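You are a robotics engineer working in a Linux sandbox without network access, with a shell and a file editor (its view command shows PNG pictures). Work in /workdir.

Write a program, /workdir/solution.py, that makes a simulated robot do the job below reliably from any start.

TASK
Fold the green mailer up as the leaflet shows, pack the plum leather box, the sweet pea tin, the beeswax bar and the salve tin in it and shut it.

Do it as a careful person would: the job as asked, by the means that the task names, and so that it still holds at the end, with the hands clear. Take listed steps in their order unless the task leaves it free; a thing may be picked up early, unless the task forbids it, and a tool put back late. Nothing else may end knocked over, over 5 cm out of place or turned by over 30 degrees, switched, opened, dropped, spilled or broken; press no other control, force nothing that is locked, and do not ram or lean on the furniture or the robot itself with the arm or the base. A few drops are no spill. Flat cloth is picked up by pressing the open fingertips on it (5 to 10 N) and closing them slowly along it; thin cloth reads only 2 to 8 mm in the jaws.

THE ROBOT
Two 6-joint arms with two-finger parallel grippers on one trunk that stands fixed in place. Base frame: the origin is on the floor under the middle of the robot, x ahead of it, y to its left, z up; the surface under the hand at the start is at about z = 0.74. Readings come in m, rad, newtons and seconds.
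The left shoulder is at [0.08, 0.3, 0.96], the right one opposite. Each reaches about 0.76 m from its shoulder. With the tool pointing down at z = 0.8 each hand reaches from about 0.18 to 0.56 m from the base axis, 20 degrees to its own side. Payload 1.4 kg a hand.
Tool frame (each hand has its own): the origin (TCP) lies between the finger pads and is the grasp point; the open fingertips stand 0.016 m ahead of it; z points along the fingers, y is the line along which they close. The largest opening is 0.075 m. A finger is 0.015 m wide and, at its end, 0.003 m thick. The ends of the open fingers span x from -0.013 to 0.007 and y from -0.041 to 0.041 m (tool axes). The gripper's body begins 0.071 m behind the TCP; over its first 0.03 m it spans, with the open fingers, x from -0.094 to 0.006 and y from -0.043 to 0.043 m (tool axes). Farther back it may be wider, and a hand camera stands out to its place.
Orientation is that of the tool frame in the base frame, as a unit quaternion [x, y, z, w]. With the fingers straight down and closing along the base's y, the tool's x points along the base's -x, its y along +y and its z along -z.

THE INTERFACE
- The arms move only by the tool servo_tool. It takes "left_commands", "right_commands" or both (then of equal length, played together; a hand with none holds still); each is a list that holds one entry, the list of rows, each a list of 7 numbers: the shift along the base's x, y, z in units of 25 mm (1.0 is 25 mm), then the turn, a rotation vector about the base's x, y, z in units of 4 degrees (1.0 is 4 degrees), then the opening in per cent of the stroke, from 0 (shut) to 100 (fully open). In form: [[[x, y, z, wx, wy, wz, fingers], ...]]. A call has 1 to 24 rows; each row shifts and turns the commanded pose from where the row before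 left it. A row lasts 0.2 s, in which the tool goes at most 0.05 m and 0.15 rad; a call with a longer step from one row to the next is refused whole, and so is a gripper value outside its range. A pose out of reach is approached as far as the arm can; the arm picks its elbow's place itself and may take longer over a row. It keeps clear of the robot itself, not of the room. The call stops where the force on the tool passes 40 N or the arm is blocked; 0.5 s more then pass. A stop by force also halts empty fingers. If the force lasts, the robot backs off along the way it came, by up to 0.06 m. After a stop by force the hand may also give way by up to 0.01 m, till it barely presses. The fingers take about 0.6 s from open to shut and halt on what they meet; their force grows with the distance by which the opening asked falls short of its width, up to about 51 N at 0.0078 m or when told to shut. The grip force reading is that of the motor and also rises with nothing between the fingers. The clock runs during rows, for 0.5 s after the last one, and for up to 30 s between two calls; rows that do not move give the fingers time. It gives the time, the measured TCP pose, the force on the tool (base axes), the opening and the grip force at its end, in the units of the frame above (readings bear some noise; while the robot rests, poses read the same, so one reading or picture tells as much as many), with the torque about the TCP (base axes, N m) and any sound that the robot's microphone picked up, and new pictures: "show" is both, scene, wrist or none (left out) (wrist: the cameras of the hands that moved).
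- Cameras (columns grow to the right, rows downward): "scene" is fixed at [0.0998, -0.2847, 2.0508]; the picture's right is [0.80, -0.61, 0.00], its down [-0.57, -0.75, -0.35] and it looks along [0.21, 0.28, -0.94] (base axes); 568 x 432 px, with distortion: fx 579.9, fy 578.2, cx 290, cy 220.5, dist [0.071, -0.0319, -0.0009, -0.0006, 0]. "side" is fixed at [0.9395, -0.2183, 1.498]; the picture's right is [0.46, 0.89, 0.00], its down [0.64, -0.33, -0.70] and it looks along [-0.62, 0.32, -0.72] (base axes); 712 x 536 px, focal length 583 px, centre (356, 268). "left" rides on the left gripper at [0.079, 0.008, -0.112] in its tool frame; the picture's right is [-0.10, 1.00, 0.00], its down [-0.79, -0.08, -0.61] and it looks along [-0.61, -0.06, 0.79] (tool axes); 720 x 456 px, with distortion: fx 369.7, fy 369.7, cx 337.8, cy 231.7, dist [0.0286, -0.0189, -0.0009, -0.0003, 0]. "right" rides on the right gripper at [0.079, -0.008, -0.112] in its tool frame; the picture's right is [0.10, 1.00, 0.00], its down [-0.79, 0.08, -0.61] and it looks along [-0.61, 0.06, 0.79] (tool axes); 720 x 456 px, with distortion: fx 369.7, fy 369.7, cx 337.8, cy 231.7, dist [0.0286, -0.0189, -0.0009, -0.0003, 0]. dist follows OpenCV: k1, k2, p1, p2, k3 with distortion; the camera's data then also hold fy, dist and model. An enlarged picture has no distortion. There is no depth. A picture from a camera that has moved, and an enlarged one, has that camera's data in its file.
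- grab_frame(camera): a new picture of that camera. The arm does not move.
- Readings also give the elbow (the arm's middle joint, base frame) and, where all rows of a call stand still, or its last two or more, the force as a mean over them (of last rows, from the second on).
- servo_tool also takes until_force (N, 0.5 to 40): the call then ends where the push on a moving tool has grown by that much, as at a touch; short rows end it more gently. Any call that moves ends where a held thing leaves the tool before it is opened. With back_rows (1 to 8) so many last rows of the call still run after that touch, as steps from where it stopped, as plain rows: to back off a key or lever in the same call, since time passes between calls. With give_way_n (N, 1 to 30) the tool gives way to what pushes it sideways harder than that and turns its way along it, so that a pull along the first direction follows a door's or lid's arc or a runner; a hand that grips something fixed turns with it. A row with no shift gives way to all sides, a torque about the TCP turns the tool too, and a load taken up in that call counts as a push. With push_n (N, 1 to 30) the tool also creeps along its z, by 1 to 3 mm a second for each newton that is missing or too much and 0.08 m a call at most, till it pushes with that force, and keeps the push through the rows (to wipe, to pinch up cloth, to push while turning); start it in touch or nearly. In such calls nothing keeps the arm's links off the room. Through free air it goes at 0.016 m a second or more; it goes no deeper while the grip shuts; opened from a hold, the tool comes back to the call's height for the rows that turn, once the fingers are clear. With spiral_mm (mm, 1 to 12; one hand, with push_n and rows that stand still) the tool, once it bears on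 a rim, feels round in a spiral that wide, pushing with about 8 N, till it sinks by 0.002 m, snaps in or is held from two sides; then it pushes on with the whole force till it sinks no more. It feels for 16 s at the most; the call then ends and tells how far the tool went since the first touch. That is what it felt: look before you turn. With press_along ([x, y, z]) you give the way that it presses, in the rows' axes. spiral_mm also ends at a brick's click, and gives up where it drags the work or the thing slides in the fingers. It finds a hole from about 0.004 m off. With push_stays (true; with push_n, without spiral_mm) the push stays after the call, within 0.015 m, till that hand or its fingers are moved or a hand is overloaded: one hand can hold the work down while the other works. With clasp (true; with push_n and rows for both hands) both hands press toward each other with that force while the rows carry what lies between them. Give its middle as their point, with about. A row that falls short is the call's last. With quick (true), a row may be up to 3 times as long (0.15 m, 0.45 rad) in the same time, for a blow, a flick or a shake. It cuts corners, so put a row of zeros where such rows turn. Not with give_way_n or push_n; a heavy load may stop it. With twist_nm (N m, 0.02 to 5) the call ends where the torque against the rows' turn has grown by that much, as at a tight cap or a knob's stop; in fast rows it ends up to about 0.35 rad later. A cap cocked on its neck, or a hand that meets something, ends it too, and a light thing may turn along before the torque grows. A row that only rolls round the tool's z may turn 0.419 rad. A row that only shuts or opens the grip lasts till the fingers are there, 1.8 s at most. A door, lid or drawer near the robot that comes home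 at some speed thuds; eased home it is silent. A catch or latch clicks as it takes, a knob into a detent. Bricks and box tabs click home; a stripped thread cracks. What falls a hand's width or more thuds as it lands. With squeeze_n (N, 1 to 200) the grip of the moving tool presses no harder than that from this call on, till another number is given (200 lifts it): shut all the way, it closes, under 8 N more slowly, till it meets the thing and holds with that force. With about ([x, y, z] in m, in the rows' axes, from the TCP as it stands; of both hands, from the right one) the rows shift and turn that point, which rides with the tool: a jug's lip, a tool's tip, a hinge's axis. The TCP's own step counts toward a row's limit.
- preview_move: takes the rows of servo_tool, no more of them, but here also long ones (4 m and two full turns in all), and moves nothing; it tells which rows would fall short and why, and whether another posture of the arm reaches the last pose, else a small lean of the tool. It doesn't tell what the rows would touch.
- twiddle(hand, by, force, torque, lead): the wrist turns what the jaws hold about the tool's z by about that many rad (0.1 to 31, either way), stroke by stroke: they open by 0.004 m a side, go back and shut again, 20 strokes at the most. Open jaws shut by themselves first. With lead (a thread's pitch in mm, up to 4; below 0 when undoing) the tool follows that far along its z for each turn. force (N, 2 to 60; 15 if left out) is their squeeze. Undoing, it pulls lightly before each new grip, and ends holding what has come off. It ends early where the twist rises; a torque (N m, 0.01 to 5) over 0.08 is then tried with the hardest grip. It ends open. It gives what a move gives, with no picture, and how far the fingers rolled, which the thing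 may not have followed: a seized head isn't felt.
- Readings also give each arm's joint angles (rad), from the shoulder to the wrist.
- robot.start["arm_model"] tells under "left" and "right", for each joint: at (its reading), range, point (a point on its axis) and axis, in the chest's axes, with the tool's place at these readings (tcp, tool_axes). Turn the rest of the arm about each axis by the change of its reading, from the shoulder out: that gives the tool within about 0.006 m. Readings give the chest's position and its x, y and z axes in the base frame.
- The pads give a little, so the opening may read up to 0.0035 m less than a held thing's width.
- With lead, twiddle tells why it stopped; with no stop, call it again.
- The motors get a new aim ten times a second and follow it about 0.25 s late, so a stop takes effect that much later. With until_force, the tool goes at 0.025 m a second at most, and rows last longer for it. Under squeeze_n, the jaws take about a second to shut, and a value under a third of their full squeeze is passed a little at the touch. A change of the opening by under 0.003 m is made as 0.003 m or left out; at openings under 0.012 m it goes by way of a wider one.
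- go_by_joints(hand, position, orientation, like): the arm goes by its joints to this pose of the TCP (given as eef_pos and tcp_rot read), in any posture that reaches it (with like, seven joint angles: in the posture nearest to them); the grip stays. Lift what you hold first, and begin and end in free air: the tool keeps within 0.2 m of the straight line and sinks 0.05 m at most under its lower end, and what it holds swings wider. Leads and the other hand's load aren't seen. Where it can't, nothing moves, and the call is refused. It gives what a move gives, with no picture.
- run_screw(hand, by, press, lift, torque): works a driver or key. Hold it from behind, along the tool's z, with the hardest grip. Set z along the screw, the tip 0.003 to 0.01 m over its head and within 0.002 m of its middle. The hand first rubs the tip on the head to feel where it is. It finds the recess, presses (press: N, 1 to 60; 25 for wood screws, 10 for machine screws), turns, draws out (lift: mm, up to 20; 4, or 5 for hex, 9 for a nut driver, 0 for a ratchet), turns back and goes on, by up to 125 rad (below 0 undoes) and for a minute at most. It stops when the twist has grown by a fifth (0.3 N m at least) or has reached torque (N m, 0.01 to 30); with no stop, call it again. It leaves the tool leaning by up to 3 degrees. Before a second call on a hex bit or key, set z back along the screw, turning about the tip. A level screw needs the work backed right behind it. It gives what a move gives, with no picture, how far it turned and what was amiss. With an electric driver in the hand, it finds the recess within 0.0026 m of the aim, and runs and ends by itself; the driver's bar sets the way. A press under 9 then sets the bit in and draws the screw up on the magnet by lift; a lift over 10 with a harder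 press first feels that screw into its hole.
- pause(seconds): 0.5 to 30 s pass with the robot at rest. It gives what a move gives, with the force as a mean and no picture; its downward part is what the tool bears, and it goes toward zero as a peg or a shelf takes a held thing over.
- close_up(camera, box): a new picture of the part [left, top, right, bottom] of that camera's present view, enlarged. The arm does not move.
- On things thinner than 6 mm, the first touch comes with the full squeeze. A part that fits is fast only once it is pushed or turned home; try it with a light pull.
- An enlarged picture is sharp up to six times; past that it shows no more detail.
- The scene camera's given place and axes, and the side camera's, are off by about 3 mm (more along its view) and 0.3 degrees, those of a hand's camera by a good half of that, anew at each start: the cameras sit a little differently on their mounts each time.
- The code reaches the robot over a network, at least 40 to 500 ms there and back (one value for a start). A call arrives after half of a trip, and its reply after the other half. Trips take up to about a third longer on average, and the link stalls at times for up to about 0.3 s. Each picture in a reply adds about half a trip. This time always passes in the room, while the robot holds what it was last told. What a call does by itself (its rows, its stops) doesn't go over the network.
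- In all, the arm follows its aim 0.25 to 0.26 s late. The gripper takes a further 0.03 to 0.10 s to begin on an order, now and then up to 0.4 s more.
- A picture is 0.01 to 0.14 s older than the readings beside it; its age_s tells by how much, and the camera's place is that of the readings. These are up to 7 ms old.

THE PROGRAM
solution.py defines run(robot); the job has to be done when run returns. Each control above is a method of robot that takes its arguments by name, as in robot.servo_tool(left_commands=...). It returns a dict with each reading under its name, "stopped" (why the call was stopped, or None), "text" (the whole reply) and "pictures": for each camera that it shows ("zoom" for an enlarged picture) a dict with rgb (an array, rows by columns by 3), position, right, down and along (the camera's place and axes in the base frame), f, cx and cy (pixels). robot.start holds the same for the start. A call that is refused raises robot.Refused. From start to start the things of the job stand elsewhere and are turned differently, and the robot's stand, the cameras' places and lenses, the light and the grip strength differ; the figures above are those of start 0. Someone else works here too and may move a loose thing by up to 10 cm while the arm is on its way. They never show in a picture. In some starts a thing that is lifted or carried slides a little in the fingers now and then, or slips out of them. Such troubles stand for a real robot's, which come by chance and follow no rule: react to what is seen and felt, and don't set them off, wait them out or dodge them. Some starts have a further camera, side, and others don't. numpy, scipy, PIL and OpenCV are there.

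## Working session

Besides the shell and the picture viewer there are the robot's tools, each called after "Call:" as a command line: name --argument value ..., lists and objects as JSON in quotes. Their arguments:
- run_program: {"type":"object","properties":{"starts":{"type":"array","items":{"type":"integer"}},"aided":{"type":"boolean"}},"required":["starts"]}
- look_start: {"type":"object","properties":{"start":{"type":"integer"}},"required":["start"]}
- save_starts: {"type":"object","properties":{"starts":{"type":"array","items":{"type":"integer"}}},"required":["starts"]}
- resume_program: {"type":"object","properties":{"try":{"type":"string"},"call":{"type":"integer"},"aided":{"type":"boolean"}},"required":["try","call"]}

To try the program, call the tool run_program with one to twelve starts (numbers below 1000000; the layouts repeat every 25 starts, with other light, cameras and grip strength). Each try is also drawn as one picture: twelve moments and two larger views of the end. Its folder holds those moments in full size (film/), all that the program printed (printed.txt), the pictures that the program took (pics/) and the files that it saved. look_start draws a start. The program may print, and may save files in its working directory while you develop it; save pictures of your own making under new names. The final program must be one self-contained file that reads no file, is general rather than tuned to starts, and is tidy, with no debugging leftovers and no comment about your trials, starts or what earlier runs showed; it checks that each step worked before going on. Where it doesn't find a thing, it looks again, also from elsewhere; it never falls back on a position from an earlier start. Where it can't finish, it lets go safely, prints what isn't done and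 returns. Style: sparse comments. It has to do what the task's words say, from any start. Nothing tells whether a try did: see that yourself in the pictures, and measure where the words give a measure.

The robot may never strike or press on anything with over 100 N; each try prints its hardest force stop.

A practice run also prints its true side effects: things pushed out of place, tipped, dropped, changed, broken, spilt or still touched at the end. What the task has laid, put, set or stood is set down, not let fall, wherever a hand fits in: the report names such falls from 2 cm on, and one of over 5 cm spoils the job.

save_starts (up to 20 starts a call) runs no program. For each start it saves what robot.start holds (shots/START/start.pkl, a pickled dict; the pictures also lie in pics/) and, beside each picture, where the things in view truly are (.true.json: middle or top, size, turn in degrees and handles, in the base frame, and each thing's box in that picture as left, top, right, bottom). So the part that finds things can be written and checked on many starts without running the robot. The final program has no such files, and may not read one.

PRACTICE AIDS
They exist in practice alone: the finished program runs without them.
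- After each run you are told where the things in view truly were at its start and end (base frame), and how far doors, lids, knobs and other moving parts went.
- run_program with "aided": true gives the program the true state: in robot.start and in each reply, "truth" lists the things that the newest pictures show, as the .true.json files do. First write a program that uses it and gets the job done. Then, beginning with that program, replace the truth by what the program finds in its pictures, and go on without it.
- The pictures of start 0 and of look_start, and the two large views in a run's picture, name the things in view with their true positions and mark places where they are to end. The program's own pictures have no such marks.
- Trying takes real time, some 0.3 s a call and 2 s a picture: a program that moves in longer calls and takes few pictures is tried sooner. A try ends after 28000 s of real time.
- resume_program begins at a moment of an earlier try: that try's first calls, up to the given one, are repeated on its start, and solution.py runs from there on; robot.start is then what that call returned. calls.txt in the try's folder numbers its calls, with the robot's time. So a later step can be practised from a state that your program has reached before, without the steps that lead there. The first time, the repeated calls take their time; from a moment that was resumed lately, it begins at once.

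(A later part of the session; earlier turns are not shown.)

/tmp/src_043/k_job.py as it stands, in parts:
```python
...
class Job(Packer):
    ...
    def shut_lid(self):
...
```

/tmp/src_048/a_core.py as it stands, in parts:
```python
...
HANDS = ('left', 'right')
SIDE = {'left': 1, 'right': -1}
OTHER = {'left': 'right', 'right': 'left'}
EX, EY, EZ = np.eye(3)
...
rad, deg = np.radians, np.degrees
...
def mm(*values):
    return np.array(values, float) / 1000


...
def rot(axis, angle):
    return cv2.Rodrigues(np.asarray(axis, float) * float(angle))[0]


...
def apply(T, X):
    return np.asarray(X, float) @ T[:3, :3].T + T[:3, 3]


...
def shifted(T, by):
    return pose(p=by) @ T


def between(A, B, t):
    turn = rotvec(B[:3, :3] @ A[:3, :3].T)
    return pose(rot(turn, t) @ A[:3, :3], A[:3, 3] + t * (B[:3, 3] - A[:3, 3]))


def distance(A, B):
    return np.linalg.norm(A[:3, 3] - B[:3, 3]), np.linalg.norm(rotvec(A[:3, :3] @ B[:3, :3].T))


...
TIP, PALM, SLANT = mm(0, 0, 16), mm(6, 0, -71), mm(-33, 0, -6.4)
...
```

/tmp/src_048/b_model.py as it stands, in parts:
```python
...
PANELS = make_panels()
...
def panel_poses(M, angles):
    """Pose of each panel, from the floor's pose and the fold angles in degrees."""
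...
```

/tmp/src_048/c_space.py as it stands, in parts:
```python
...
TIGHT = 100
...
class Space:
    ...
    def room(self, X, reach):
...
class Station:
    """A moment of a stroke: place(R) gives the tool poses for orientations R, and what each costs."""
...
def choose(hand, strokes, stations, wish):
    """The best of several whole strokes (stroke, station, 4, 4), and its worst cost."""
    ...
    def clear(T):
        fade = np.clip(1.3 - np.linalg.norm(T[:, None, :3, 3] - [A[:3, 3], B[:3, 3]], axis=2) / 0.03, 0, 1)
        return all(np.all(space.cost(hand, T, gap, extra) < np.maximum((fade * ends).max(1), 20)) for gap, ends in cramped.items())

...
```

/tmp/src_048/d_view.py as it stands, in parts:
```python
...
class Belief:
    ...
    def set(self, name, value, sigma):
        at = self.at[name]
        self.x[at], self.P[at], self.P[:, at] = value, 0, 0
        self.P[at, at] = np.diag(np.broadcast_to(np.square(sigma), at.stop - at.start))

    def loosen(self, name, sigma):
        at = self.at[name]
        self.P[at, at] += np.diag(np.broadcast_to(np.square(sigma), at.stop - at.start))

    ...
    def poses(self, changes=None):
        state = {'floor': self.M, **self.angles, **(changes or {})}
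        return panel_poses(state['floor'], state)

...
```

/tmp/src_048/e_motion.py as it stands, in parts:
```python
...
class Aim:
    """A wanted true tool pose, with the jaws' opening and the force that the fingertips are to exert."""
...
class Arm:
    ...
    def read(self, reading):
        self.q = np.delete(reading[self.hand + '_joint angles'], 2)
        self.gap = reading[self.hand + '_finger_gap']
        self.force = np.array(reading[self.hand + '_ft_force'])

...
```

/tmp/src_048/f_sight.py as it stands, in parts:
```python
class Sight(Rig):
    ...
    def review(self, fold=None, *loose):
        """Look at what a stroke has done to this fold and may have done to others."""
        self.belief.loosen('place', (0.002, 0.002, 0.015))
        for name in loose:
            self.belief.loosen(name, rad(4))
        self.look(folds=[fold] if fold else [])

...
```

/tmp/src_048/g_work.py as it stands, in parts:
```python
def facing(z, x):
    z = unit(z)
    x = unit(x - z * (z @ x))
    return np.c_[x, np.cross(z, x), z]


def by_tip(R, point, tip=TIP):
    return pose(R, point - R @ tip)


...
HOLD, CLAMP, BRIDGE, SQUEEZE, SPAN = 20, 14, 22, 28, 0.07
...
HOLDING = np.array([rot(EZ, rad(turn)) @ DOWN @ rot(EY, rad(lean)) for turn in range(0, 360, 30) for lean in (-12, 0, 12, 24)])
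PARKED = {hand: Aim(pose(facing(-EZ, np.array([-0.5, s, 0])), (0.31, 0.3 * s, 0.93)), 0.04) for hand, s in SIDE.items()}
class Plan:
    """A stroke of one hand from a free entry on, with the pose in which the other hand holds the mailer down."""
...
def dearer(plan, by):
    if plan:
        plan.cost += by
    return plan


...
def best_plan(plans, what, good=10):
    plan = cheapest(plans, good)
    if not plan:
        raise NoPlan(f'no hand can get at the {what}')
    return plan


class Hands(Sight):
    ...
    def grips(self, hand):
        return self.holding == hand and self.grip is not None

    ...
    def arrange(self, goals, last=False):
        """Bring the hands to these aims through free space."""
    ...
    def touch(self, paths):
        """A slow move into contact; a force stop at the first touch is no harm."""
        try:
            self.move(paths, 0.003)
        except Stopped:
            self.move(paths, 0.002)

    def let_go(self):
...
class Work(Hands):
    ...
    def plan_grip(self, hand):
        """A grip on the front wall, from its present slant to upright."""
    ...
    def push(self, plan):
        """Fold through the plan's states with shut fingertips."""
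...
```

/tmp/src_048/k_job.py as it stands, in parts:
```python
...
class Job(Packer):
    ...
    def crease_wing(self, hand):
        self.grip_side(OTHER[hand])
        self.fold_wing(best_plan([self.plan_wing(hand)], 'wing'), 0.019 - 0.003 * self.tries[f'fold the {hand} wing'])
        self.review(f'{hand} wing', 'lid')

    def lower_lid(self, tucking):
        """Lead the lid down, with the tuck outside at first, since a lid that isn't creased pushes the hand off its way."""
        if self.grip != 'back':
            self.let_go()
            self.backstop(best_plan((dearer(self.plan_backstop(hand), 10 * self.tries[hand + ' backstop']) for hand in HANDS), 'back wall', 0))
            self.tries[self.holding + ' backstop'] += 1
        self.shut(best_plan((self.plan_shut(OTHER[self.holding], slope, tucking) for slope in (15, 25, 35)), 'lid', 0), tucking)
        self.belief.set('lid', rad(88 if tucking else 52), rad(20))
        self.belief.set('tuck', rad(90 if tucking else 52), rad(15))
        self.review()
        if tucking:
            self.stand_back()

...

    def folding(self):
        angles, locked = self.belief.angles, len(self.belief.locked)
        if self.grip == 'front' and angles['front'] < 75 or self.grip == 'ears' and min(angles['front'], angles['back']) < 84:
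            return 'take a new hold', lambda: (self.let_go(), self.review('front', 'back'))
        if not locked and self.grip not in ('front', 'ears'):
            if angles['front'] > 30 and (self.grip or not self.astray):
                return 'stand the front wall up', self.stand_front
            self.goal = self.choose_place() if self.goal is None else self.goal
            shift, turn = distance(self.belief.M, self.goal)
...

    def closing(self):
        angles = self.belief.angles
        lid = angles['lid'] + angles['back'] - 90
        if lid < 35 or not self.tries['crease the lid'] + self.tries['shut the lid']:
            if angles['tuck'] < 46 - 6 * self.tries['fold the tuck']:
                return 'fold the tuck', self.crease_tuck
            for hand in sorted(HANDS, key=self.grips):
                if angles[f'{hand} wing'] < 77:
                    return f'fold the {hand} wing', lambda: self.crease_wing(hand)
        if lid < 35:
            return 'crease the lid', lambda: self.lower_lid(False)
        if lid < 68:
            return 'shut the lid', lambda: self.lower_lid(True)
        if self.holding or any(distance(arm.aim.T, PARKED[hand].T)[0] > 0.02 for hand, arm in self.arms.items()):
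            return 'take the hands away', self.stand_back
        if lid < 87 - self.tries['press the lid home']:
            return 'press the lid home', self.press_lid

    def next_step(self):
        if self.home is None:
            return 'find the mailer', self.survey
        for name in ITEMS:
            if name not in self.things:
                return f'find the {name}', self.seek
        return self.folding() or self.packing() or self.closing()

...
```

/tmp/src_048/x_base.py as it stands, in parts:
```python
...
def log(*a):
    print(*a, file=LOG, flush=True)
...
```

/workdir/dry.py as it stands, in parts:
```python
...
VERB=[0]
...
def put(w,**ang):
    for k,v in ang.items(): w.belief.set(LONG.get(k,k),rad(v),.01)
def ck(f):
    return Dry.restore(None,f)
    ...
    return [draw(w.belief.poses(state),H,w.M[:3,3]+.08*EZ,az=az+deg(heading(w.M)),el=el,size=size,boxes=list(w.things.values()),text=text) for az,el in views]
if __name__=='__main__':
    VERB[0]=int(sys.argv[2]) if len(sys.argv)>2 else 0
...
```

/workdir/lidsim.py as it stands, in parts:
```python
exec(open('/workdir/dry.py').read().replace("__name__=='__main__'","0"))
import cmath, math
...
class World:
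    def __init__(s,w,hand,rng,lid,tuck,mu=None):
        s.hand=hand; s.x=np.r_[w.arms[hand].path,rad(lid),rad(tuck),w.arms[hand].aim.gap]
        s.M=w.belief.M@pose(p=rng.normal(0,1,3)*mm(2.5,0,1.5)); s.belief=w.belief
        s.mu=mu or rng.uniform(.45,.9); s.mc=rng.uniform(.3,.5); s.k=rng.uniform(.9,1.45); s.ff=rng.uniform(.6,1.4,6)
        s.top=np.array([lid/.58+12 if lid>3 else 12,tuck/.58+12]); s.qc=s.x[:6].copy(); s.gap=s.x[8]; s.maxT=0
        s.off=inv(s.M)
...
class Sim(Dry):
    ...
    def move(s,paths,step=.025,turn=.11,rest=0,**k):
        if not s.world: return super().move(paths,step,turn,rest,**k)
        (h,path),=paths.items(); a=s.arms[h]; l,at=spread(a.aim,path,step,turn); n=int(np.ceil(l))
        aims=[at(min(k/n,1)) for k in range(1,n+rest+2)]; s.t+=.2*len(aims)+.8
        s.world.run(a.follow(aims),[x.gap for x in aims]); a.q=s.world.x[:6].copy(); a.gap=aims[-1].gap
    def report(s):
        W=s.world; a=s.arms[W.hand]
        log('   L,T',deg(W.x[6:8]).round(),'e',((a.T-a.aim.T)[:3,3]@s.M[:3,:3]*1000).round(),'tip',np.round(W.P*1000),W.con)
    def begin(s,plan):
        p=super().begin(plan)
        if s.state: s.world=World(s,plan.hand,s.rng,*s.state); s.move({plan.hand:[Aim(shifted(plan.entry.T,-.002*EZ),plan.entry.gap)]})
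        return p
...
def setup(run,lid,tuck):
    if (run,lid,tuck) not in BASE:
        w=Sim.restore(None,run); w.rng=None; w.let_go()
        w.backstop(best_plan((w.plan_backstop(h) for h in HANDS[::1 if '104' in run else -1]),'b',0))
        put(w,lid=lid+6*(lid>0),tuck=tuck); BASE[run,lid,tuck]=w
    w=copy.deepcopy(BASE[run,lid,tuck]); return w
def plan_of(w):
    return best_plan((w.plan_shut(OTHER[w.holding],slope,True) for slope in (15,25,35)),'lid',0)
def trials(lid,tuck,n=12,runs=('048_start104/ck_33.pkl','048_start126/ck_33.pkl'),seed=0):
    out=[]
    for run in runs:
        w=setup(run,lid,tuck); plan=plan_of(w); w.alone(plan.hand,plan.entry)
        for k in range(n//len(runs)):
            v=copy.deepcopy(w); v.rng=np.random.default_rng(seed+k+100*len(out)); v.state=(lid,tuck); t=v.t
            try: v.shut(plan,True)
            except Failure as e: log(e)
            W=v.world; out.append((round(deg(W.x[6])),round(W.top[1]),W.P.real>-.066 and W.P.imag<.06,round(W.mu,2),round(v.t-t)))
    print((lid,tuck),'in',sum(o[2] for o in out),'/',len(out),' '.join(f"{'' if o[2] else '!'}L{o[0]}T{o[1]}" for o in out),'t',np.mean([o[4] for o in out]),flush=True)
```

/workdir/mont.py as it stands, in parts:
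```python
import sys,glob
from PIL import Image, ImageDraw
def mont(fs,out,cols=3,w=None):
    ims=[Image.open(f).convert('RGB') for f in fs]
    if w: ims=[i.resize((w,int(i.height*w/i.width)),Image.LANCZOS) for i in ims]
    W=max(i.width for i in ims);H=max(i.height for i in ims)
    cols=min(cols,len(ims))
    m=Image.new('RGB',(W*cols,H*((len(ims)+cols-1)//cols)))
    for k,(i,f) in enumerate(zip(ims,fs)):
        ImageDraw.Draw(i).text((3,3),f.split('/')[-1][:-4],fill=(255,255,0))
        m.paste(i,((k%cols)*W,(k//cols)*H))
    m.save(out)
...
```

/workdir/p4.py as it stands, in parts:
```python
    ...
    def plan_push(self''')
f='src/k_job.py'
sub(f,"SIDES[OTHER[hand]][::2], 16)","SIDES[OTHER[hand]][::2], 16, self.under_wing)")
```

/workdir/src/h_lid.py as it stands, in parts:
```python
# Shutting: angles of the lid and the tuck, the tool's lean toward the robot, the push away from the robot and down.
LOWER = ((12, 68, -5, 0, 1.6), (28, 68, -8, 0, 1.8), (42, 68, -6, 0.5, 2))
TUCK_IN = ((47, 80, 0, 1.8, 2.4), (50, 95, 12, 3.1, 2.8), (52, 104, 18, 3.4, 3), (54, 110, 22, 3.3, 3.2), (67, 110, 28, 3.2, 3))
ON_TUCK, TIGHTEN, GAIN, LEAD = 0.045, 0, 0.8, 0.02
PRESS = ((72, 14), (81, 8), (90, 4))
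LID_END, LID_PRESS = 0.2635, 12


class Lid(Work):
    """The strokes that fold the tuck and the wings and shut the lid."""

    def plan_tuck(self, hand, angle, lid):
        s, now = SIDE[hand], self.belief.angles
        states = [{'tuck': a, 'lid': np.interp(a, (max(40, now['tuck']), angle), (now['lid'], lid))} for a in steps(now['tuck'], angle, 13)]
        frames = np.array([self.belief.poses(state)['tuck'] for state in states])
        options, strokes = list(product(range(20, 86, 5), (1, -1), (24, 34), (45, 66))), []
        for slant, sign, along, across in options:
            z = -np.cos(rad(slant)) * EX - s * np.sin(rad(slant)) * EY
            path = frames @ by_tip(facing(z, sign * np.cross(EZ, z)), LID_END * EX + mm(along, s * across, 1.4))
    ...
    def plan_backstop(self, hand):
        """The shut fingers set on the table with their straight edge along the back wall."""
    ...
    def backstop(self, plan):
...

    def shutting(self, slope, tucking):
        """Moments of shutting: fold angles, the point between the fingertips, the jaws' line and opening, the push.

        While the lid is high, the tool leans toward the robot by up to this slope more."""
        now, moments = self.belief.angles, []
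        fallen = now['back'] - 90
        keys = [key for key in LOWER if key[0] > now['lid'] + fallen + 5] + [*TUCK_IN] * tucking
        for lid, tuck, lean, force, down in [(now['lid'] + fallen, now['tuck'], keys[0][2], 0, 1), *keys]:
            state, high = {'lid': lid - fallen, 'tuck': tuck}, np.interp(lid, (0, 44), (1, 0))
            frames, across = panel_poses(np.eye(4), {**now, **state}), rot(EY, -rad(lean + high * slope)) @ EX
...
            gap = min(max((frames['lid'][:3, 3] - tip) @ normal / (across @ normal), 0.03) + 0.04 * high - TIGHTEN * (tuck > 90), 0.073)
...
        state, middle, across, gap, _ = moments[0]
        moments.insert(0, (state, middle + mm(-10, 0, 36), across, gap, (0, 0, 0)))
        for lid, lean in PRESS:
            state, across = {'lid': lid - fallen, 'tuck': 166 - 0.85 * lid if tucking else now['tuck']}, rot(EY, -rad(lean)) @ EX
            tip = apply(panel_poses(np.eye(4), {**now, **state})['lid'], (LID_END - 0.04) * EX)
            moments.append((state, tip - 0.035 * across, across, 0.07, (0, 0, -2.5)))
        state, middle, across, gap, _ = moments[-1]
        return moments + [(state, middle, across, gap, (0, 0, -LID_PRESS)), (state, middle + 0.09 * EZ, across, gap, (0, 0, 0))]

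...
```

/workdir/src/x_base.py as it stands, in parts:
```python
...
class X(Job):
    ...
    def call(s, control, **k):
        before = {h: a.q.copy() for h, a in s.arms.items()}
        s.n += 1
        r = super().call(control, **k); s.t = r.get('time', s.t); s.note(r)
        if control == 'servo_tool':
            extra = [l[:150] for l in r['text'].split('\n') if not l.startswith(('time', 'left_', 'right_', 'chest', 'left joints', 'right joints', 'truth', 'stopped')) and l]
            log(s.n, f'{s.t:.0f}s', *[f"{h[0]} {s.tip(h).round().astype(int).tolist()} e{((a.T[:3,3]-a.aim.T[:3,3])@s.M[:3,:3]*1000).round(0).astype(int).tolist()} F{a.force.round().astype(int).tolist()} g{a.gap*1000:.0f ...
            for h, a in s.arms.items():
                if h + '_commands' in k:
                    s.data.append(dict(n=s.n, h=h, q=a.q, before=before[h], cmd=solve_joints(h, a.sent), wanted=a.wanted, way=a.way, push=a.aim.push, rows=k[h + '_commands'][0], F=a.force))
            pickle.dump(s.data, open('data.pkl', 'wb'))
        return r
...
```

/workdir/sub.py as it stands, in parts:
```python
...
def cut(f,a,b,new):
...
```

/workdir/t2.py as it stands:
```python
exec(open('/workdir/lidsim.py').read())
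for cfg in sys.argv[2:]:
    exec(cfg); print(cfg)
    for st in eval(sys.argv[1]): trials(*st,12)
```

```bash
cd /workdir; cat > t3.py <<'EOF'
exec(open('/workdir/lidsim.py').read())
exec(sys.argv[1])
for st in eval(sys.argv[2]):
    for r in ('048_start104/ck_33.pkl','048_start126/ck_33.pkl'): setup(r,*st)
    VERB[0]=1; trials(*st,int(sys.argv[3])); VERB[0]=0
EOF
python3 t3.py ON_TUCK=.052 "[(0,50)]" 4 | grep -v "lead\|L,T \[9" | cut -c1-150
```

```text
   shut left 15 61 (0, 30, 10, 1) [73, 73, 73, 72, 73, 73, 68, 63, 60, 65, 70, 70, 70, 70, 70]
   shut left 25 0 (-35, 30, 20, 1) [73, 73, 73, 70, 73, 73, 68, 63, 60, 65, 70, 70, 70, 70, 70]
   shut left 35 0 (-35, 20, 20, 1) [73, 73, 73, 68, 73, 73, 68, 63, 60, 65, 70, 70, 70, 70, 70]
   L,T [52. 72.] e [-3.  1. -3.] tip (-86+114j) ['tuck44:3.0/-0.3']
   L,T [57. 85.] e [-6.  2. -5.] tip (-79+92j) ['tuck43:4.4/-0.2']
   L,T [59. 93.] e [-11.   3.  -8.] tip (-72+83j) ['tuck43:5.4/0.3']
   L,T [61. 99.] e [-17.   4. -13.] tip (-67+75j) ['tuck43:6.0/0.7']
   L,T [ 67. 104.] e [-19.  -1.  -9.] tip (-62+61j) ['lid73:0.5/-0.2', 'tuck49:5.2/0.8']
   L,T [80. 96.] e [12. -7. 10.] tip (-64+30j) ['lid75:3.9/-0.2', 'wall37:2.8/-1.3']
   L,T [48. 77.] e [-1. -2.  3.] tip (-79+121j) ['tuck47:3.3/-0.2']
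   L,T [52. 91.] e [-3. -2.  1.] tip (-72+100j) ['tuck46:4.8/0.1']
   L,T [57. 98.] e [-9. -1. -2.] tip (-67+86j) ['tuck46:5.5/0.6']
   L,T [ 59. 106.] e [-12.   0.  -6.] tip (-60+78j) ['tuck46:5.7/1.4']
   L,T [ 72. 106.] e [-14.   1. -10.] tip (-58+48j) ['lid68:1.1/-0.8', 'tuck45:5.2/0.9']
   L,T [86. 92.] e [10. -2.  3.] tip (-64+17j) ['lid73:3.1/1.0', 'wall50:2.3/-0.8']
   shut right 15 0 (-20, 30, 10, -1) [73, 73, 73, 72, 73, 73, 68, 63, 60, 65, 70, 70, 70, 70, 70]
   shut right 25 0 (-20, 20, 10, -1) [73, 73, 73, 70, 73, 73, 68, 63, 60, 65, 70, 70, 70, 70, 70]
   shut right 35 0 (-20, 10, 10, -1) [73, 73, 73, 68, 73, 73, 68, 63, 60, 65, 70, 70, 70, 70, 70]
   L,T [52. 72.] e [-2. -2. -2.] tip (-85+116j) ['tuck43:2.6/-0.2']
   L,T [56. 86.] e [-5. -4. -4.] tip (-78+94j) ['tuck43:3.9/-0.1']
   L,T [58. 95.] e [-9. -5. -7.] tip (-71+85j) ['tuck43:4.7/0.3']
   L,T [ 59. 101.] e [-13.  -6. -10.] tip (-65+78j) ['tuck43:5.1/0.8']
   L,T [ 73. 103.] e [-15.  -8. -15.] tip (-62+48j) ['tuck43:4.7/1.0']
   L,T [87. 92.] e [6. 1. 2.] tip (-64+16j) ['lid80:2.5/0.4', 'wall52:2.1/-0.9']
   L,T [49. 72.] e [-2. -2.  1.] tip (-82+124j) ['tuck47:2.6/-0.2']
   L,T [52. 87.] e [-4. -3. -1.] tip (-75+103j) ['tuck47:3.9/-0.1']
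   L,T [55. 95.] e [-9. -4. -3.] tip (-69+91j) ['tuck47:4.7/0.3']
   L,T [ 57. 102.] e [-12.  -5.  -6.] tip (-64+84j) ['tuck47:5.1/0.8']
   L,T [ 71. 103.] e [-15.  -6. -12.] tip (-63+52j) ['tuck46:4.6/-0.3', 'lid72:2.3/-2.0']
   L,T [85. 93.] e [9. 2. 2.] tip (-64+21j) ['lid77:3.3/0.4', 'wall47:2.4/-1.1']
(0, 50) in 4 / 4 L90T104 L90T106 L90T103 L90T103 t 25.0
```

```bash
cd /workdir; A='TUCK_IN=((47,80,0,2,2.4),(49,96,12,3.5,2.7),(51,107,18,4.2,2.8),(53,114,22,4.2,3),(66,114,28,4,2.8))'; (python3 t2.py "[(0,50),(0,57),(45,52),(45,58)]" "$A;ON_TUCK=.047" > o1 2>&1 &  python3 t2.py "[(0,50),(0,57),(45,52),(45,58)]" "$A;ON_TUCK=.053" > o2 2>&1; wait); cat o1 o2
```

```text
TUCK_IN=((47,80,0,2,2.4),(49,96,12,3.5,2.7),(51,107,18,4.2,2.8),(53,114,22,4.2,3),(66,114,28,4,2.8));ON_TUCK=.047
(0, 50) in 12 / 12 L90T107 L90T111 L90T106 L90T115 L90T110 L90T108 L90T108 L90T109 L90T113 L90T111 L90T106 L90T109 t 25.0
(0, 57) in 12 / 12 L90T110 L90T110 L90T110 L90T114 L90T110 L90T110 L90T110 L90T110 L90T112 L90T110 L90T110 L90T110 t 24.583333333333332
(45, 52) in 9 / 12 !L54T102 L90T112 L90T103 !L55T102 L90T107 L90T105 L90T108 L90T110 L90T114 L90T113 !L54T102 L90T105 t 21.25
(45, 58) in 11 / 12 !L43T112 L90T112 L90T112 L90T112 L90T112 L90T112 L90T112 L90T112 L90T113 L90T112 L90T112 L90T112 t 21.166666666666668
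TUCK_IN=((47,80,0,2,2.4),(49,96,12,3.5,2.7),(51,107,18,4.2,2.8),(53,114,22,4.2,3),(66,114,28,4,2.8));ON_TUCK=.053
(0, 50) in 12 / 12 L90T108 L90T112 L90T107 L90T115 L90T110 L90T109 L90T110 L90T110 L90T113 L90T112 L90T109 L90T110 t 25.0
(0, 57) in 10 / 12 L90T110 L90T110 !L53T110 !L53T115 L90T110 L90T110 L90T110 L90T110 L90T113 L90T111 L90T110 L90T110 t 25.0
(45, 52) in 10 / 12 !L54T102 L90T111 L90T103 !L55T102 L90T109 L90T105 L90T109 L90T110 L90T114 L90T113 L90T104 L90T107 t 21.333333333333332
(45, 58) in 12 / 12 L90T112 L90T112 L90T112 L90T112 L90T112 L90T112 L90T112 L90T112 L90T113 L90T112 L90T112 L90T112 t 21.0
```

```bash
cd /workdir; python3 - <<'EOF'
from sub import *
f='src/h_lid.py'
s=open(f).read()
a=s.index("LOWER = "); b=s.index("\n\nclass Lid")
s=s[:a]+"""LOWER = ((12, 68, -5, 0, 1.6), (28, 68, -8, 0, 1.8), (42, 68, -6, 0.5, 2))
TUCK_IN = ((47, 80, 0, 2, 2.4), (49, 96, 12, 3.5, 2.7), (51, 107, 18, 4.2, 2.8), (53, 114, 22, 4.2, 3), (66, 114, 28, 4, 2.8))
PRESS = ((72, 14), (82, 8))
LID_END, ON_TUCK = 0.2635, 0.048
"""+s[b:]
a=s.index("    def shutting(")
s=s[:a]+'''    def shutting(self, slope):
        """Moments of shutting: fold angles, the point between the fingertips, the jaws' line and opening, the push.

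        While the lid is high, the tool leans toward the robot by up to this slope more."""
        now, moments = self.belief.angles, []
        fallen = now['back'] - 90
        keys = [key for key in LOWER if key[0] > now['lid'] + fallen + 5] + [*TUCK_IN]
        for lid, tuck, lean, force, down in [(now['lid'] + fallen, now['tuck'], keys[0][2], 0, 1), *keys]:
            state, high = {'lid': lid - fallen, 'tuck': tuck}, np.interp(lid, (0, 44), (1, 0))
            frames, across = panel_poses(np.eye(4), {**now, **state}), rot(EY, -rad(lean + high * slope)) @ EX
            tip, normal = apply(frames['tuck'], (LID_END + ON_TUCK) * EX), frames['lid'][:3, 2]
            gap = min(max((frames['lid'][:3, 3] - tip) @ normal / (across @ normal), 0.03) + 0.04 * high, 0.073)
            moments.append((state, tip + gap / 2 * across, across, gap, (force, 0, -down)))
        state, middle, across, gap, _ = moments[0]
        moments.insert(0, (state, middle + mm(-10, 0, 36), across, gap, (0, 0, 0)))
        for lid, lean in PRESS:
            state, across = {'lid': lid - fallen, 'tuck': 166 - 0.85 * lid}, rot(EY, -rad(lean)) @ EX
            tip = apply(panel_poses(np.eye(4), {**now, **state})['lid'], (LID_END - 0.04) * EX)
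            moments.append((state, tip - 0.035 * across, across, 0.07, (0, 0, -3.5)))
        state, middle, across, gap, _ = moments[-1]
        return moments + [(state, middle + 0.09 * EZ, across, gap, (0, 0, 0))]

    def plan_shut(self, hand, slope):
        """One finger leads the lid down while the other bends the tuck in behind the front wall."""
        M, s, moments = self.belief.M, SIDE[hand], self.shutting(slope)
        options, strokes = list(product((-50, -35, -20, 0), (0, 10, 20, 30), (0, 10, 20), (1, -1))), []
        for y, first, last, sign in options:
            rolls = np.interp([state['lid'] for state, *_ in moments], (0, 50), (first, last))
            strokes.append([M @ by_tip(rot(across, -s * rad(roll)) @ facing(np.cross(EY, across), sign * EY), middle + mm(0, s * y, 0),
                                       TIP + (0.006 * s * sign * min(roll / 8, 1), 0, 0)) for (_, middle, across, _, _), roll in zip(moments, rolls)])
        stations = [Station(self.room(hand, state, alone=True), gap, M[:3, :3] @ push) for state, _, _, gap, push in moments]
        wish = [((y + 35) / 10) ** 2 + (first / 15) ** 2 + (last / 8) ** 2 + (slope / 15) ** 2 for y, first, last, _ in options]
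        best, worst = choose(hand, np.array(strokes), stations, wish)
        log('   shut', hand, slope, round(worst), options[best], [round(1000 * station.gap) for station in stations])
        if worst < TIGHT:
            entry, *path = (Aim(T, station.gap, station.push) for T, station in zip(strokes[best], stations))
            return Plan(worst + wish[best], hand, entry, path)

    def shut(self, plan):
        hand, (*path, off) = plan.hand, self.begin(plan)
        bending = len(path) - len(PRESS) - len(TUCK_IN) + 1
        self.move({hand: [Aim(shifted(path[0].T, 0.012 * EZ), path[0].gap)]}, 0.012)
        for fold in ('lid', 'tuck'):
            self.belief.loosen(fold, rad(30))
        self.move({hand: path[:bending]}, 0.008, 0.06)
        self.report()
        self.insist(hand, path[bending:-len(PRESS)])
        self.move({hand: path[-len(PRESS):]}, 0.008, 0.06)
        self.report()
        self.lift(hand, off.T)

    def insist(self, hand, path):
        """Follow a path aim by aim, each time making up for what the hand has been pushed off it."""
        lead = np.zeros(3)
        for k, aim in enumerate(path + path[-1:] * 2):
            self.move({hand: [Aim(shifted(aim.T, lead), aim.gap, aim.push)]}, 0.006, 0.05)
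            miss = (aim.T - self.arms[hand].T)[:3, 3]
            lead = np.clip(lead + 0.8 * miss, -0.02, 0.02)
            log('      lead', (lead @ self.belief.M[:3, :3] * 1000).round(1))
            self.report()
            if k >= len(path) - 1 and miss[2] > -0.005:
                return

    def lift(self, hand, off):
        """Ease a hand off the lid."""
        T = self.arms[hand].aim.T
        self.move({hand: [Aim(T, push=-2 * EZ, rows=2), Aim(between(T, off, 0.3), rows=4), Aim(off)]}, 0.012)

    def plan_press(self, hand):
        """The open fingertips on the front of the lid, once the tuck is in."""
        lid, options = self.belief.poses()['lid'], list(product(HOLDING, (25, 0, 50)))
        points = [(apply(lid, mm(232, y * SIDE[hand], -45)), apply(self.belief.M, mm(-32, y * SIDE[hand], 71))) for _, y in options]
        strokes = np.array([[by_tip(self.belief.M[:3, :3] @ R, point) for point in pair] for (R, _), pair in zip(options, points)])
        stations = [Station(self.room(hand, alone=True), 0.03), Station(self.room(hand, None, PANELS, True), 0.03, -CLAMP * EZ)]
        best, worst = choose(hand, strokes, stations, [50 * (1 + R[2, 2]) + abs(y - 25) / 10 for R, y in options])
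        if worst < TIGHT:
            return Plan(worst, hand, Aim(strokes[best, 0], 0.03), [Aim(T, 0.03) for T in strokes[best]])

    def press(self, plan, force):
        hand, (above, down) = plan.hand, self.begin(plan)
        self.move({hand: [Aim(between(above.T, down.T, 0.4))]}, 0.012)
        self.touch({hand: [Aim(down.T, push=-3 * EZ)]})
        self.move({hand: [Aim(down.T, push=-force * EZ, rows=4)]}, rest=2)
        self.report()
        self.lift(hand, above.T)
'''
open(f,'w').write(s)
f='src/k_job.py'
cut(f,"    def lower_lid(","    def folding(",'''    def shut_lid(self):
        if self.grip != 'back':
            self.let_go()
            self.backstop(best_plan((dearer(self.plan_backstop(hand), 10 * self.tries[hand + ' backstop']) for hand in HANDS), 'back wall', 0))
            self.tries[self.holding + ' backstop'] += 1
        self.shut(best_plan((self.plan_shut(OTHER[self.holding], slope) for slope in (15, 25, 35)), 'lid', 0))
        self.belief.set('lid', rad(75), rad(20))
        self.belief.set('tuck', rad(100), rad(15))
        self.review('lid')
        if self.belief.angles['lid'] < 66:
            self.belief.set('tuck', rad(56), rad(15))
            self.review('tuck', 'lid')

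    def press_lid(self):
        self.press(best_plan((self.plan_press(hand) for hand in HANDS if not self.grips(hand)), 'lid'), 8 + 4 * self.tries['press the lid home'])
        self.belief.set('lid', rad(88), rad(5))
        self.belief.set('tuck', rad(92), rad(5))
        self.review('lid')

    def stand_back(self):
        self.arrange(PARKED)
        self.review('lid', 'tuck')

''')
cut(f,"    def closing(","    def next_step(",'''    def closing(self):
        angles = self.belief.angles
        lid = angles['lid'] + angles['back'] - 90
        if lid < 25:
            if angles['tuck'] < 48 - 6 * self.tries['fold the tuck']:
                return 'fold the tuck', self.crease_tuck
            for hand in sorted(HANDS, key=self.grips):
                if angles[f'{hand} wing'] < 77:
                    return f'fold the {hand} wing', lambda: self.crease_wing(hand)
        if lid < 66:
            return 'shut the lid', self.shut_lid
        if lid < 88 - self.tries['press the lid home'] or not self.tries['press the lid home']:
            return 'press the lid home', self.press_lid
        if self.holding or any(distance(arm.aim.T, PARKED[hand].T)[0] > 0.02 for hand, arm in self.arms.items()):
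            return 'take the hands away', self.stand_back

''')
s=open('lidsim.py').read().replace("slope,True)","slope)").replace("v.shut(plan,True)","v.shut(plan)").replace("W.P.imag<.06","W.P.imag<.064")
open('lidsim.py','w').write(s)
EOF
cat sub.py; sed -i 's/rng.normal(0,1,3)\*mm(2.5,0,1.5)/rng.normal(0,1,3)*mm(3.5,0,2.5)/' lidsim.py
(python3 t2.py "[(0,50),(0,55)]" "1" > o1 2>&1 &  python3 t2.py "[(40,50),(40,55),(45,62)]" "1" > o2 2>&1; wait); cat o1 o2
```

```text
def sub(f,a,b,n=1):
    f='/workdir/'+f
    s=open(f).read(); assert s.count(a)>=1,(f,a); open(f,'w').write(s.replace(a,b) if n==0 else s.replace(a,b,n))
def cut(f,a,b,new):
    f='/workdir/'+f
    s=open(f).read(); i=s.index(a); j=s.index(b,i+1) if b else len(s); open(f,'w').write(s[:i]+new+s[j:])
1
(0, 50) in 12 / 12 L73T107 L78T112 L72T105 L75T116 L78T110 L76T108 L73T109 L82T109 L83T114 L76T111 L76T106 L78T109 t 21.0
(0, 55) in 12 / 12 L72T107 L78T111 L73T107 L74T115 L78T109 L76T107 L72T107 L81T107 L82T113 L75T110 L76T107 L78T108 t 21.0
1
(40, 50) in 8 / 12 !L48T98 L78T113 !L48T98 L79T109 !L53T98 !L50T98 L75T110 L81T110 L81T116 L75T113 L77T108 L78T109 t 18.833333333333332
(40, 55) in 10 / 12 L76T107 L78T112 !L52T107 L77T114 L79T107 !L46T107 L73T108 L80T109 L80T115 L75T111 L76T107 L78T107 t 18.083333333333332
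(45, 62) in 12 / 12 L78T119 L81T119 L77T119 L78T119 L81T119 L81T119 L76T119 L82T119 L81T119 L77T119 L78T119 L80T119 t 17.0
```

```bash
cd /workdir; for s in 145 149 106 118 133; do echo == $s; grep -E "STEP|TROUBLE|   grip|   hoist|bridge" runs/048_start$s/log.txt | cut -c1-100 | awk 'NR<=34' | tr '\n' '|' | sed 's/STEP/\nS/g; s/   */ /g; s/place //g; s/TROUBLE/T/g' | cut -c1-230 | tail -n +3| head -14; echo; done; sed -n 115,142p src/c_space.py; sed -n 196,206p src/c_space.py
```

```text
== 145
S 2 start the back wall 1 [ 0.453 0.029 27.041] None None| hoist left back 69 7 (1, 8)| hoist right back 69 10000 (1, 0)| hoist right back 65 10000 (1, 0)| hoist right back 55 10000 (1, 0)| hoist right back 45 10000 (1, 0)| hoist 
S 3 fold the back wall 1 [ 0.388 -0.013 3.444] None None|
S 4 start the front wall 1 [ 0.388 -0.013 3.766] right None| hoist right front 55 492 (1, -8)| hoist right front 48 100 (1, 32)| hoist right front 41 0 (1, 24)| hoist left front 55 5 (1, 48)| hoist right front 55 503 (1, -8)| hois
S 5 stand the front wall up 1 [ 0.386 -0.013 3.545] right ear| grip left 104 0|T NoPlan('no hand can get at the front wall') |
S 6 fold the back wall 2 [ 0.387 -0.013 3.84 ] None None|
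S 7 start the front wall 2 [ 0.386 -0.012 4.058] right None| hoist right front 55 436 (1, 40)| hoist right front 48 115 (1, 32)| hoist right front 41 0 (1, 24)| hoist left front 55 5 (1, 48)|
S 8 stand the front wall up 2 [ 0.384 -0.013 4.745] right ear| grip left 134 0|T NoPlan('no hand can get at the front wall') |
S 9 start the front wall 3 [ 0.385 -0.012 4.796] None None| hoist right front 55 410 (1, 40)| hoist right front 48 130 (1, 32)| hoist right front 41 0 (1, 24)| hoist left front 55 4 (1, 48)|

== 149
S 2 start the back wall 1 [ 0.356 0.036 -22.047] None None| hoist left back 69 8 (1, 0)| hoist left back 69 8 (1, 0)|
S 3 fold the back wall 1 [ 0.375 0.03 -5.195] None None|
S 4 start the front wall 1 [ 0.373 0.031 -4.768] right None| hoist left front 55 484 (-1, 16)| hoist left front 48 59 (-1, 24)| hoist left front 41 0 (-1, 16)| hoist right front 55 0 (-1, 48)| hoist left front 55 479 (-1, 16)| hoi
S 5 stand the front wall up 1 [ 0.371 0.033 -4.976] left ear| grip right 463 0|T NoPlan('no hand can get at the front wall') |
S 6 fold the back wall 2 [ 0.371 0.033 -5.081] None None|
S 7 start the front wall 2 [ 0.37 0.033 -4.88 ] right None| hoist left front 55 403 (1, -8)| hoist left front 48 117 (-1, 32)| hoist left front 41 0 (-1, 16)| hoist right front 55 10 (-1, 48)|
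S 8 stand the front wall up 2 [ 0.382 0.034 -5.7 ] left ear| grip right 189 0|T NoPlan('no hand can get at the front wall') |
S 9 start the front wall 3 [ 0.382 0.034 -5.698] None None| hoist left front 55 454 (-1, 32)| hoist left front 48 117 (-1, 32)| hoist left front 41 0 (-1, 16)| hoist right front 55 10 (-1, 48)|T Failure('the ear did not rise') |
S 10 start the front wall 4 [ 0.382 0.034 -6.017] None None| hoist left front 55 409 (1, 8)| hoist left front 48 116 (-1, 32)|

== 106
S 2 start the back wall 1 [0.412 0.064 8.665] None None| hoist left back 69 14 (1, -8)| hoist right back 69 6 (-1, 8)| hoist right back 69 9 (-1, 16)|
S 3 fold the back wall 1 [0.389 0.071 0.851] None None|
S 4 start the front wall 1 [0.387 0.071 1.264] right None| hoist left front 55 152 (-1, 24)| hoist left front 48 0 (-1, 16)| hoist right front 55 98 (-1, 48)| hoist right front 48 59 (-1, 48)| hoist right front 41 29 (-1, 48)| hoi
S 5 stand the front wall up 1 [0.382 0.072 0.675] left ear| grip right 44 5|
S 6 fold the left front ear 1 [0.381 0.074 2.054] right front|
S 7 fold the left back ear 1 [0.381 0.074 2.028] right front|
S 8 raise the back wall 1 [0.381 0.074 1.987] right front|
S 9 brace the walls 1 [0.381 0.074 1.949] right front| bridge left 1 (45, -0.01, 10)|
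S 10 fold the right front ear 1 [0.381 0.073 1.937] left ears|
S 11 fold the right back ear 1 [0.381 0.073 1.842] left ears|
S 12 fold the right front ear 2 [ 0.356 0.08 -11.373] left ears|
S 13 fold the right back ear 2 [ 0.357 0.08 -11.462] left ears|
S 14 lift the right side 1 [ 0.357 0.08 -11.363] left ears|T NoPlan('no hand can get at the side') |
S 15 move the sweet pea tin aside 1 [ 0.36 0.079 -12.123] None None|

== 118
S 2 start the back wall 1 [ 0.416 0.037 -12.452] None None| hoist left back 69 8 (1, 0)| hoist right back 69 6 (-1, 8)| hoist right back 69 7 (-1, 8)|
S 3 fold the back wall 1 [ 0.391 0.032 -2.236] None None|
S 4 start the front wall 1 [ 0.391 0.032 -2.076] left None| hoist left front 55 318 (-1, 32)| hoist left front 48 21 (-1, 24)| hoist left front 41 0 (-1, 16)| hoist right front 55 3 (-1, 48)| hoist left front 55 330 (-1, 32)| hois
S 5 stand the front wall up 1 [ 0.388 0.031 -2.689] left ear| grip right 23 0|
S 6 fold the left front ear 1 [ 0.39 0.033 -1.527] right front|
S 7 fold the left back ear 1 [ 0.39 0.033 -1.563] right front|
S 8 raise the back wall 1 [ 0.39 0.033 -1.588] right front|
S 9 brace the walls 1 [ 0.39 0.033 -1.633] right front| bridge left 0 (45, -0.01, 10)|
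S 10 fold the right front ear 1 [ 0.39 0.032 -1.658] left ears|
S 11 take a new hold 1 [ 0.39 0.033 -1.668] left ears|
S 12 stand the front wall up 2 [ 0.397 0.031 -4.301] None None| grip left 0 4| grip right 0 4|
S 13 brace the walls 2 [ 0.395 0.031 -3.646] right front| bridge left 0 (45, -0.01, 10)|
S 14 fold the right back ear 1 [ 0.395 0.031 -3.646] left ears|
S 15 fold the right back ear 2 [ 0.374 0.038 -14.664] left ears|

== 133
S 2 move the beeswax bar aside 1 [ 0.43 -0.128 -10.741] None None|
S 3 start the back wall 1 [ 0.43 -0.128 -10.741] None None| hoist right back 69 8 (-1, 0)| hoist left back 69 10000 (1, 0)| hoist left back 65 10000 (1, 0)| hoist left back 55 10000 (1, 0)| hoist left back 45 10000 (1, 0)| hoist r
S 4 fold the back wall 1 [ 0.388 -0.029 0.808] None None|
S 5 fold the back wall 2 [ 0.388 -0.029 0.749] right None|
S 6 start the front wall 1 [ 0.387 -0.029 0.549] left None| hoist right front 55 189 (1, 32)| hoist right front 48 2 (1, 24)| hoist left front 55 7 (1, 48)| hoist right front 55 209 (1, 32)| hoist right front 48 3 (1, 24)|
S 7 stand the front wall up 1 [ 0.389 -0.032 -1.049] right ear| grip left 0 4|
S 8 fold the right front ear 1 [ 0.388 -0.032 -2.542] left front|
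S 9 fold the right back ear 1 [ 0.388 -0.032 -2.442] left front|
S 10 raise the back wall 1 [ 0.388 -0.032 -2.351] left front|
S 11 brace the walls 1 [ 0.388 -0.032 -2.351] left front| bridge right 39 (45, 0, 0)|
S 12 fold the left front ear 1 [ 0.388 -0.032 -2.34 ] right ears|
S 13 fold the left back ear 1 [ 0.388 -0.032 -2.241] right ears|
S 14 fold the left back ear 2 [ 0.367 -0.04 8.924] right ears|
S 15 fold the left back ear 3 [ 0.347 -0.058 22.311] right ears|

    def cost(self, hand, T, gap, extra=0.0, push=(0, 0, 0)):
        """Roughly the square, in mm, of how much room is missing at each tool pose; over TIGHT is too little."""
        q = self.belief.links(hand, T)
        lead = q - self.belief[hand + ' joints']
        cost = (np.maximum(0.115 - joint_room(lead), 0) * 110) ** 2
        live = np.flatnonzero(cost < 400)
        cost[cost >= 400] = 1e4
        if not len(live):
            return cost
        lead = lead[live] + give(hand, q[live], push)
        cost[live] += (np.maximum(0.04 - joint_room(lead), 0) * 100) ** 2
        lack = np.zeros(len(live))
        for angles, other in ((q[live], self.arm), (lead, self.lead)):
            X, radii = body(hand, angles, gap, COARSE)
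            lack = np.maximum(lack, STAND_MARGIN - stand_room(X, radii))
            if other:
                lack = np.maximum(lack, overlap(X, radii, other) + ARM_MARGIN + extra)
        cost[live] += (800 * lack) ** 2
        live = live[cost[live] < 400]
        X, radii = body(hand, q[live], gap, FINE)
        reach = np.tile(radii + MARGINS + extra, len(live))
        lack = 1000 * np.maximum(reach - self.room(apply(self.belief.trunk, X.reshape(-1, 3)), reach), 0).reshape(X.shape[:2])
        cost[live] += 0.7 * lack.max(1, initial=0) ** 2 + 0.15 * (lack ** 2).sum(1)
        if hand in self.cargo and len(live):
            X = self.cargo[hand] @ T[live, :3, :3].transpose(0, 2, 1) + T[live, None, :3, 3]
            room = self.room(X.reshape(-1, 3), 0.014 + extra).reshape(X.shape[:2]).min(1)
            cost[live] += (1000 * np.maximum(0.014 + extra - room, 0)) ** 2
        return cost
def choose(hand, strokes, stations, wish):
    """The best of several whole strokes (stroke, station, 4, 4), and its worst cost."""
    worst, total = np.zeros(len(strokes)), np.array(wish, float)
    for k, station in enumerate(stations):
        live = np.flatnonzero(worst < 400)
        cost = station.space.cost(hand, strokes[live, k], station.gap, push=station.push)
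        worst[live] = np.maximum(worst[live], cost)
        total[live] += cost / len(stations)
    best = np.argmin(total + worst)
    return best, worst[best]
```

```bash
cd /workdir; cat > t4.py <<'EOF'
exec(open('/workdir/dry.py').read().replace("__name__=='__main__'","0"))
TIGHT=1e9
for run in ('048_start145/ck_05.pkl','048_start149/ck_05.pkl'):
    w=ck(run); w.let_go(); w.things.clear(); print(run,w.belief['left joints'],w.belief['right joints'])
    for y,yaw in ((0,0),(.04,0),(.04,-5),(.07,1),(-.04,0),(-.09,-2)):
        row=[]
        for front in (38,45,52):
            c=[]
            for x in (.375,.385,.395,.405):
                w.belief.set('place',(x,y,rad(yaw)),.001); put(w,front=front)
                c.append('/'.join(str(min(round(w.plan_grip(h).cost),999)) for h in HANDS))
            row.append(' '.join(c))
        print(y,yaw,' | '.join(row),flush=True)
EOF
python3 t4.py; sed -n 50,58p src/c_space.py
```

```text
048_start145/ck_05.pkl [-0.031  0.003  0.007  0.025  0.011 -0.038] [ 0.031  0.003 -0.003 -0.046 -0.019  0.003]
0 0 253/87 102/9 9/0 0/0 | 165/31 39/0 0/0 0/0 | 81/5 5/0 0/0 0/0
0.04 0 242/104 99/17 7/0 0/0 | 157/43 37/2 0/0 0/0 | 74/8 5/0 0/0 0/0
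0.04 -5 97/192 13/63 0/3 0/0 | 36/100 2/17 0/0 0/0 | 6/48 0/1 0/0 0/0
0.07 1 249/105 63/17 2/0 0/0 | 162/41 21/1 0/0 0/0 | 87/6 2/0 0/0 0/0
-0.04 0 260/78 102/6 10/0 0/0 | 167/27 39/0 0/0 0/0 | 88/2 6/0 0/0 0/0
-0.09 -2 190/85 53/5 2/0 0/0 | 112/31 13/0 0/0 0/0 | 52/4 0/0 0/0 0/0
048_start149/ck_05.pkl [ 0.046  0.006 -0.006 -0.013  0.012 -0.04 ] [-0.028  0.007  0.004  0.05   0.002 -0.017]
0 0 138/229 27/79 0/5 0/0 | 65/145 3/24 0/0 0/0 | 18/81 0/3 0/0 0/0
0.04 0 118/232 19/77 0/5 0/0 | 52/147 3/24 0/0 0/0 | 12/70 0/2 0/0 0/0
0.04 -5 48/368 0/126 0/28 0/0 | 10/272 0/68 0/2 0/0 | 0/181 0/27 0/0 0/0
0.07 1 107/205 21/55 0/2 0/0 | 44/119 2/16 0/0 0/0 | 16/54 0/0 0/0 0/0
-0.04 0 159/231 36/81 0/7 0/0 | 80/143 6/27 0/0 0/0 | 27/74 0/3 0/0 0/0
-0.09 -2 128/265 31/76 0/7 0/0 | 56/187 3/30 0/0 0/0 | 16/115 0/9 0/0 0/0


STAND = [(pose(p=(0.025, 0, 0.82)), mm(135, 440, 30)), (pose(p=(0.025, 0, 0.85)), mm(138, 160, 18)),
         (pose(p=(-0.1, 0, 1.2)), mm(40, 40, 400))]
MARGINS = np.r_[np.clip(0.14 * np.linalg.norm(FINE['left'][0] - TIP, axis=1) - 0.003, -0.002, 0.014), np.full(12, 0.016)]
ARM_MARGIN, STAND_MARGIN = 0.026, 0.016
TIGHT = 100
```

```bash
cd /workdir; cat pp.py | head -20; for s in 109 133 145 110; do awk '/STEP .* fold the back wall 1/{p=1;print;next} /STEP/{p=0} p' runs/048_start$s/log.txt | grep -v CHECKP | cut -c1-175; done
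```

```text
"""pp.py RUN COLS W call... : montage of the pictures that these calls took"""
import sys,glob,subprocess
run=sys.argv[1]; P=[p for p in sorted(glob.glob(f'runs/{run}/pics/*.png'),key=lambda p:int(p.split('/')[-1].split('_')[0])) if '/000_' not in p]
C=[int(l.split()[0]) for l in open(f'runs/{run}/calls.txt') if l[0].isdigit() and l.split()[-1] in('close_up','grab_frame')]
C=C[-len(P):]
F=[P[C.index(int(n))] for n in sys.argv[4:]]; print(len(C),len(P),F)
subprocess.run(['python3','mont.py',*sys.argv[2:4],*F])
STEP 3 fold the back wall 1 place [ 0.388 -0.01   2.197] None None
   plan left 12 0 53.6 [ -22. -194.   18.]
46 87s l [175, 167, 56] e[-15, -4, 17] F[-7, -2, 1] g0 r [-26, -189, 28] e[-3, 4, -5] F[-5, 0, 2] g72  
47 89s l [188, 171, 37] e[-1, 1, -3] F[-9, -2, 3] g0 r [-27, -192, 31] e[-2, 0, -2] F[-5, 0, 1] g72  
48 90s r [-26, -192, 9] e[-1, 0, -3] F[0, 0, 2] g72  
49 93s r [-27, -190, 5] e[-2, 2, 2] F[-1, 0, 22] g69  
   LOOK [119, 109] 50 93s dM [2.8, -2.2] -0.0  Rbe:16 back:25? front:1?
51 96s l [198, 113, 34] e[1, 1, -3] F[-2, 1, 2] g0  
52 101s l [13, 75, 40] e[-6, 6, 8] F[-6, 2, 1] g0  
53 103s l [13, 83, 10] e[-7, 12, -21] F[6, -1, 17] g0  
   MID 54 103s dM [2.8, -2.2] -0.0  Lfe:1 Lwing:1 Rbe:18 Rfe:1 back:19(24) front:1?
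55 108s l [136, 123, 121] e[1, 1, -1] F[8, 2, -2] g0  
   LOOK [869, 771] 59 108s dM [2.8, -2.8] -0.2  Lfe:1? Lwing:1 Rbe:18 Rfe:1 back:19 front:1? lid:-1
STEP 4 fold the back wall 1 place [ 0.388 -0.029  0.808] None None
   plan left 12 0 53.6 [ -22. -194.   18.]
56 106s l [178, 171, 52] e[-12, 0, 14] F[-9, -1, 1] g0 r [-28, -189, 29] e[-4, 4, -4] F[-5, -1, 1] g72  
57 107s l [192, 170, 36] e[1, 0, -3] F[-9, -2, 2] g0 r [-26, -193, 32] e[-1, -1, -1] F[-5, 0, 1] g72  
58 108s r [-25, -193, 10] e[0, -1, -1] F[0, 1, 1] g72  
59 111s r [-25, -191, 5] e[0, 1, 2] F[0, 0, 22] g69  
   LOOK [123, 112] 60 111s dM [1.5, -0.9] 0.2  Rbe:19 back:25? front:1?
61 114s l [197, 114, 32] e[0, 3, -6] F[-2, 1, 1] g0  
62 119s l [14, 76, 42] e[-6, 7, 10] F[-7, 3, 1] g0  
63 121s l [16, 84, 10] e[-5, 13, -21] F[4, -1, 16] g0  
   MID 64 121s dM [1.5, -0.9] 0.2  Lfe:1 Rbe:19 Rfe:1 back:20(24) front:1?
65 126s l [132, 123, 126] e[-1, 1, 4] F[7, 3, -1] g0  
   LOOK [856, 795] 69 126s dM [1.8, -0.8] 0.3  Lfe:1? Lwing:1 Rbe:19 Rfe:1 back:20 front:1? lid:-1
STEP 3 fold the back wall 1 place [ 0.388 -0.013  3.444] None None
   plan left 15 0 53.6 [ -22. -194.   18.]
72 104s l [109, 157, 77] e[-81, -15, 39] F[-6, -2, 1] g0 r [-47, -215, 77] e[-22, -22, 44] F[-5, -1, 1] g69  
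73 107s l [188, 170, 38] e[-2, 0, -3] F[-8, -1, 2] g0 r [-27, -191, 31] e[-2, 1, -2] F[-5, -1, 0] g69  
74 108s r [-27, -191, 11] e[-2, 1, -1] F[0, 0, 1] g69  
75 111s r [-28, -190, 5] e[-3, 2, 3] F[0, -3, 22] g69  
   LOOK [124, 108] 76 111s dM [0.9, -2.7] -0.4  Lbe:18 back:25? front:1? lid:-1
77 114s l [197, 112, 36] e[2, 0, -3] F[-7, 0, 2] g0  
78 119s l [16, 71, 60] e[-4, 2, 29] F[-6, 3, 7] g0  
79 121s l [16, 70, 44] e[-4, 1, 13] F[5, 2, 25] g0  
   MID 80 121s dM [-0.1, -2.6] 0.6  Lbe:-11(18) Lwing:1(-0) Rbe:-11(0) Rfe:1 back:143(24) front:1? lid:2(-0)
81 126s l [132, 120, 122] e[-1, -2, 0] F[7, 2, -2] g0  
   LOOK [799, 754] 85 126s dM [-0.8, -2.9] 0.2  Lbe:-2 Lwing:1 Rbe:-6 Rfe:1 back:74 front:1? lid:1
STEP 3 fold the back wall 1 place [ 0.396 -0.091 -1.3  ] None None
   plan left 7 0 53.6 [ -22. -194.   18.]
56 108s l [168, 127, 126] e[-22, -45, 89] F[-10, 1, 0] g0 r [-44, -194, 79] e[-20, -1, 46] F[-4, 0, 0] g70  
57 111s l [190, 174, 32] e[0, 4, -8] F[-3, -1, 1] g0 r [-25, -191, 32] e[0, 1, -1] F[-4, 1, 1] g70  
58 113s r [-28, -191, 9] e[-2, 1, -3] F[1, 1, 3] g70  
59 116s r [-28, -190, 2] e[-3, 1, 0] F[0, 0, 21] g70  
   LOOK [118, 101] 60 116s dM [1.8, 1.2] 0.4  Lbe:17 back:25
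61 119s l [197, 113, 37] e[1, 1, -2] F[-3, 2, 2] g0  
62 125s l [14, 69, 60] e[-6, 1, 28] F[-5, 4, 10] g0  
63 126s l [10, 70, 47] e[-9, 0, 16] F[0, 2, 24] g0  
   MID 64 126s dM [0.8, 1.2] 0.4  Lbe:-18(17) Lwing:1(-0) Rbe:-17(0) Rfe:1 back:146(25)
65 132s l [126, 127, 113] e[-2, 3, -4] F[4, 0, -1] g0  
   LOOK [833, 766] 69 132s dM [2.6, 1.2] -0.1  Lbe:-3 Lwing:1 Rbe:-10 Rfe:1 back:78 lid:1
```

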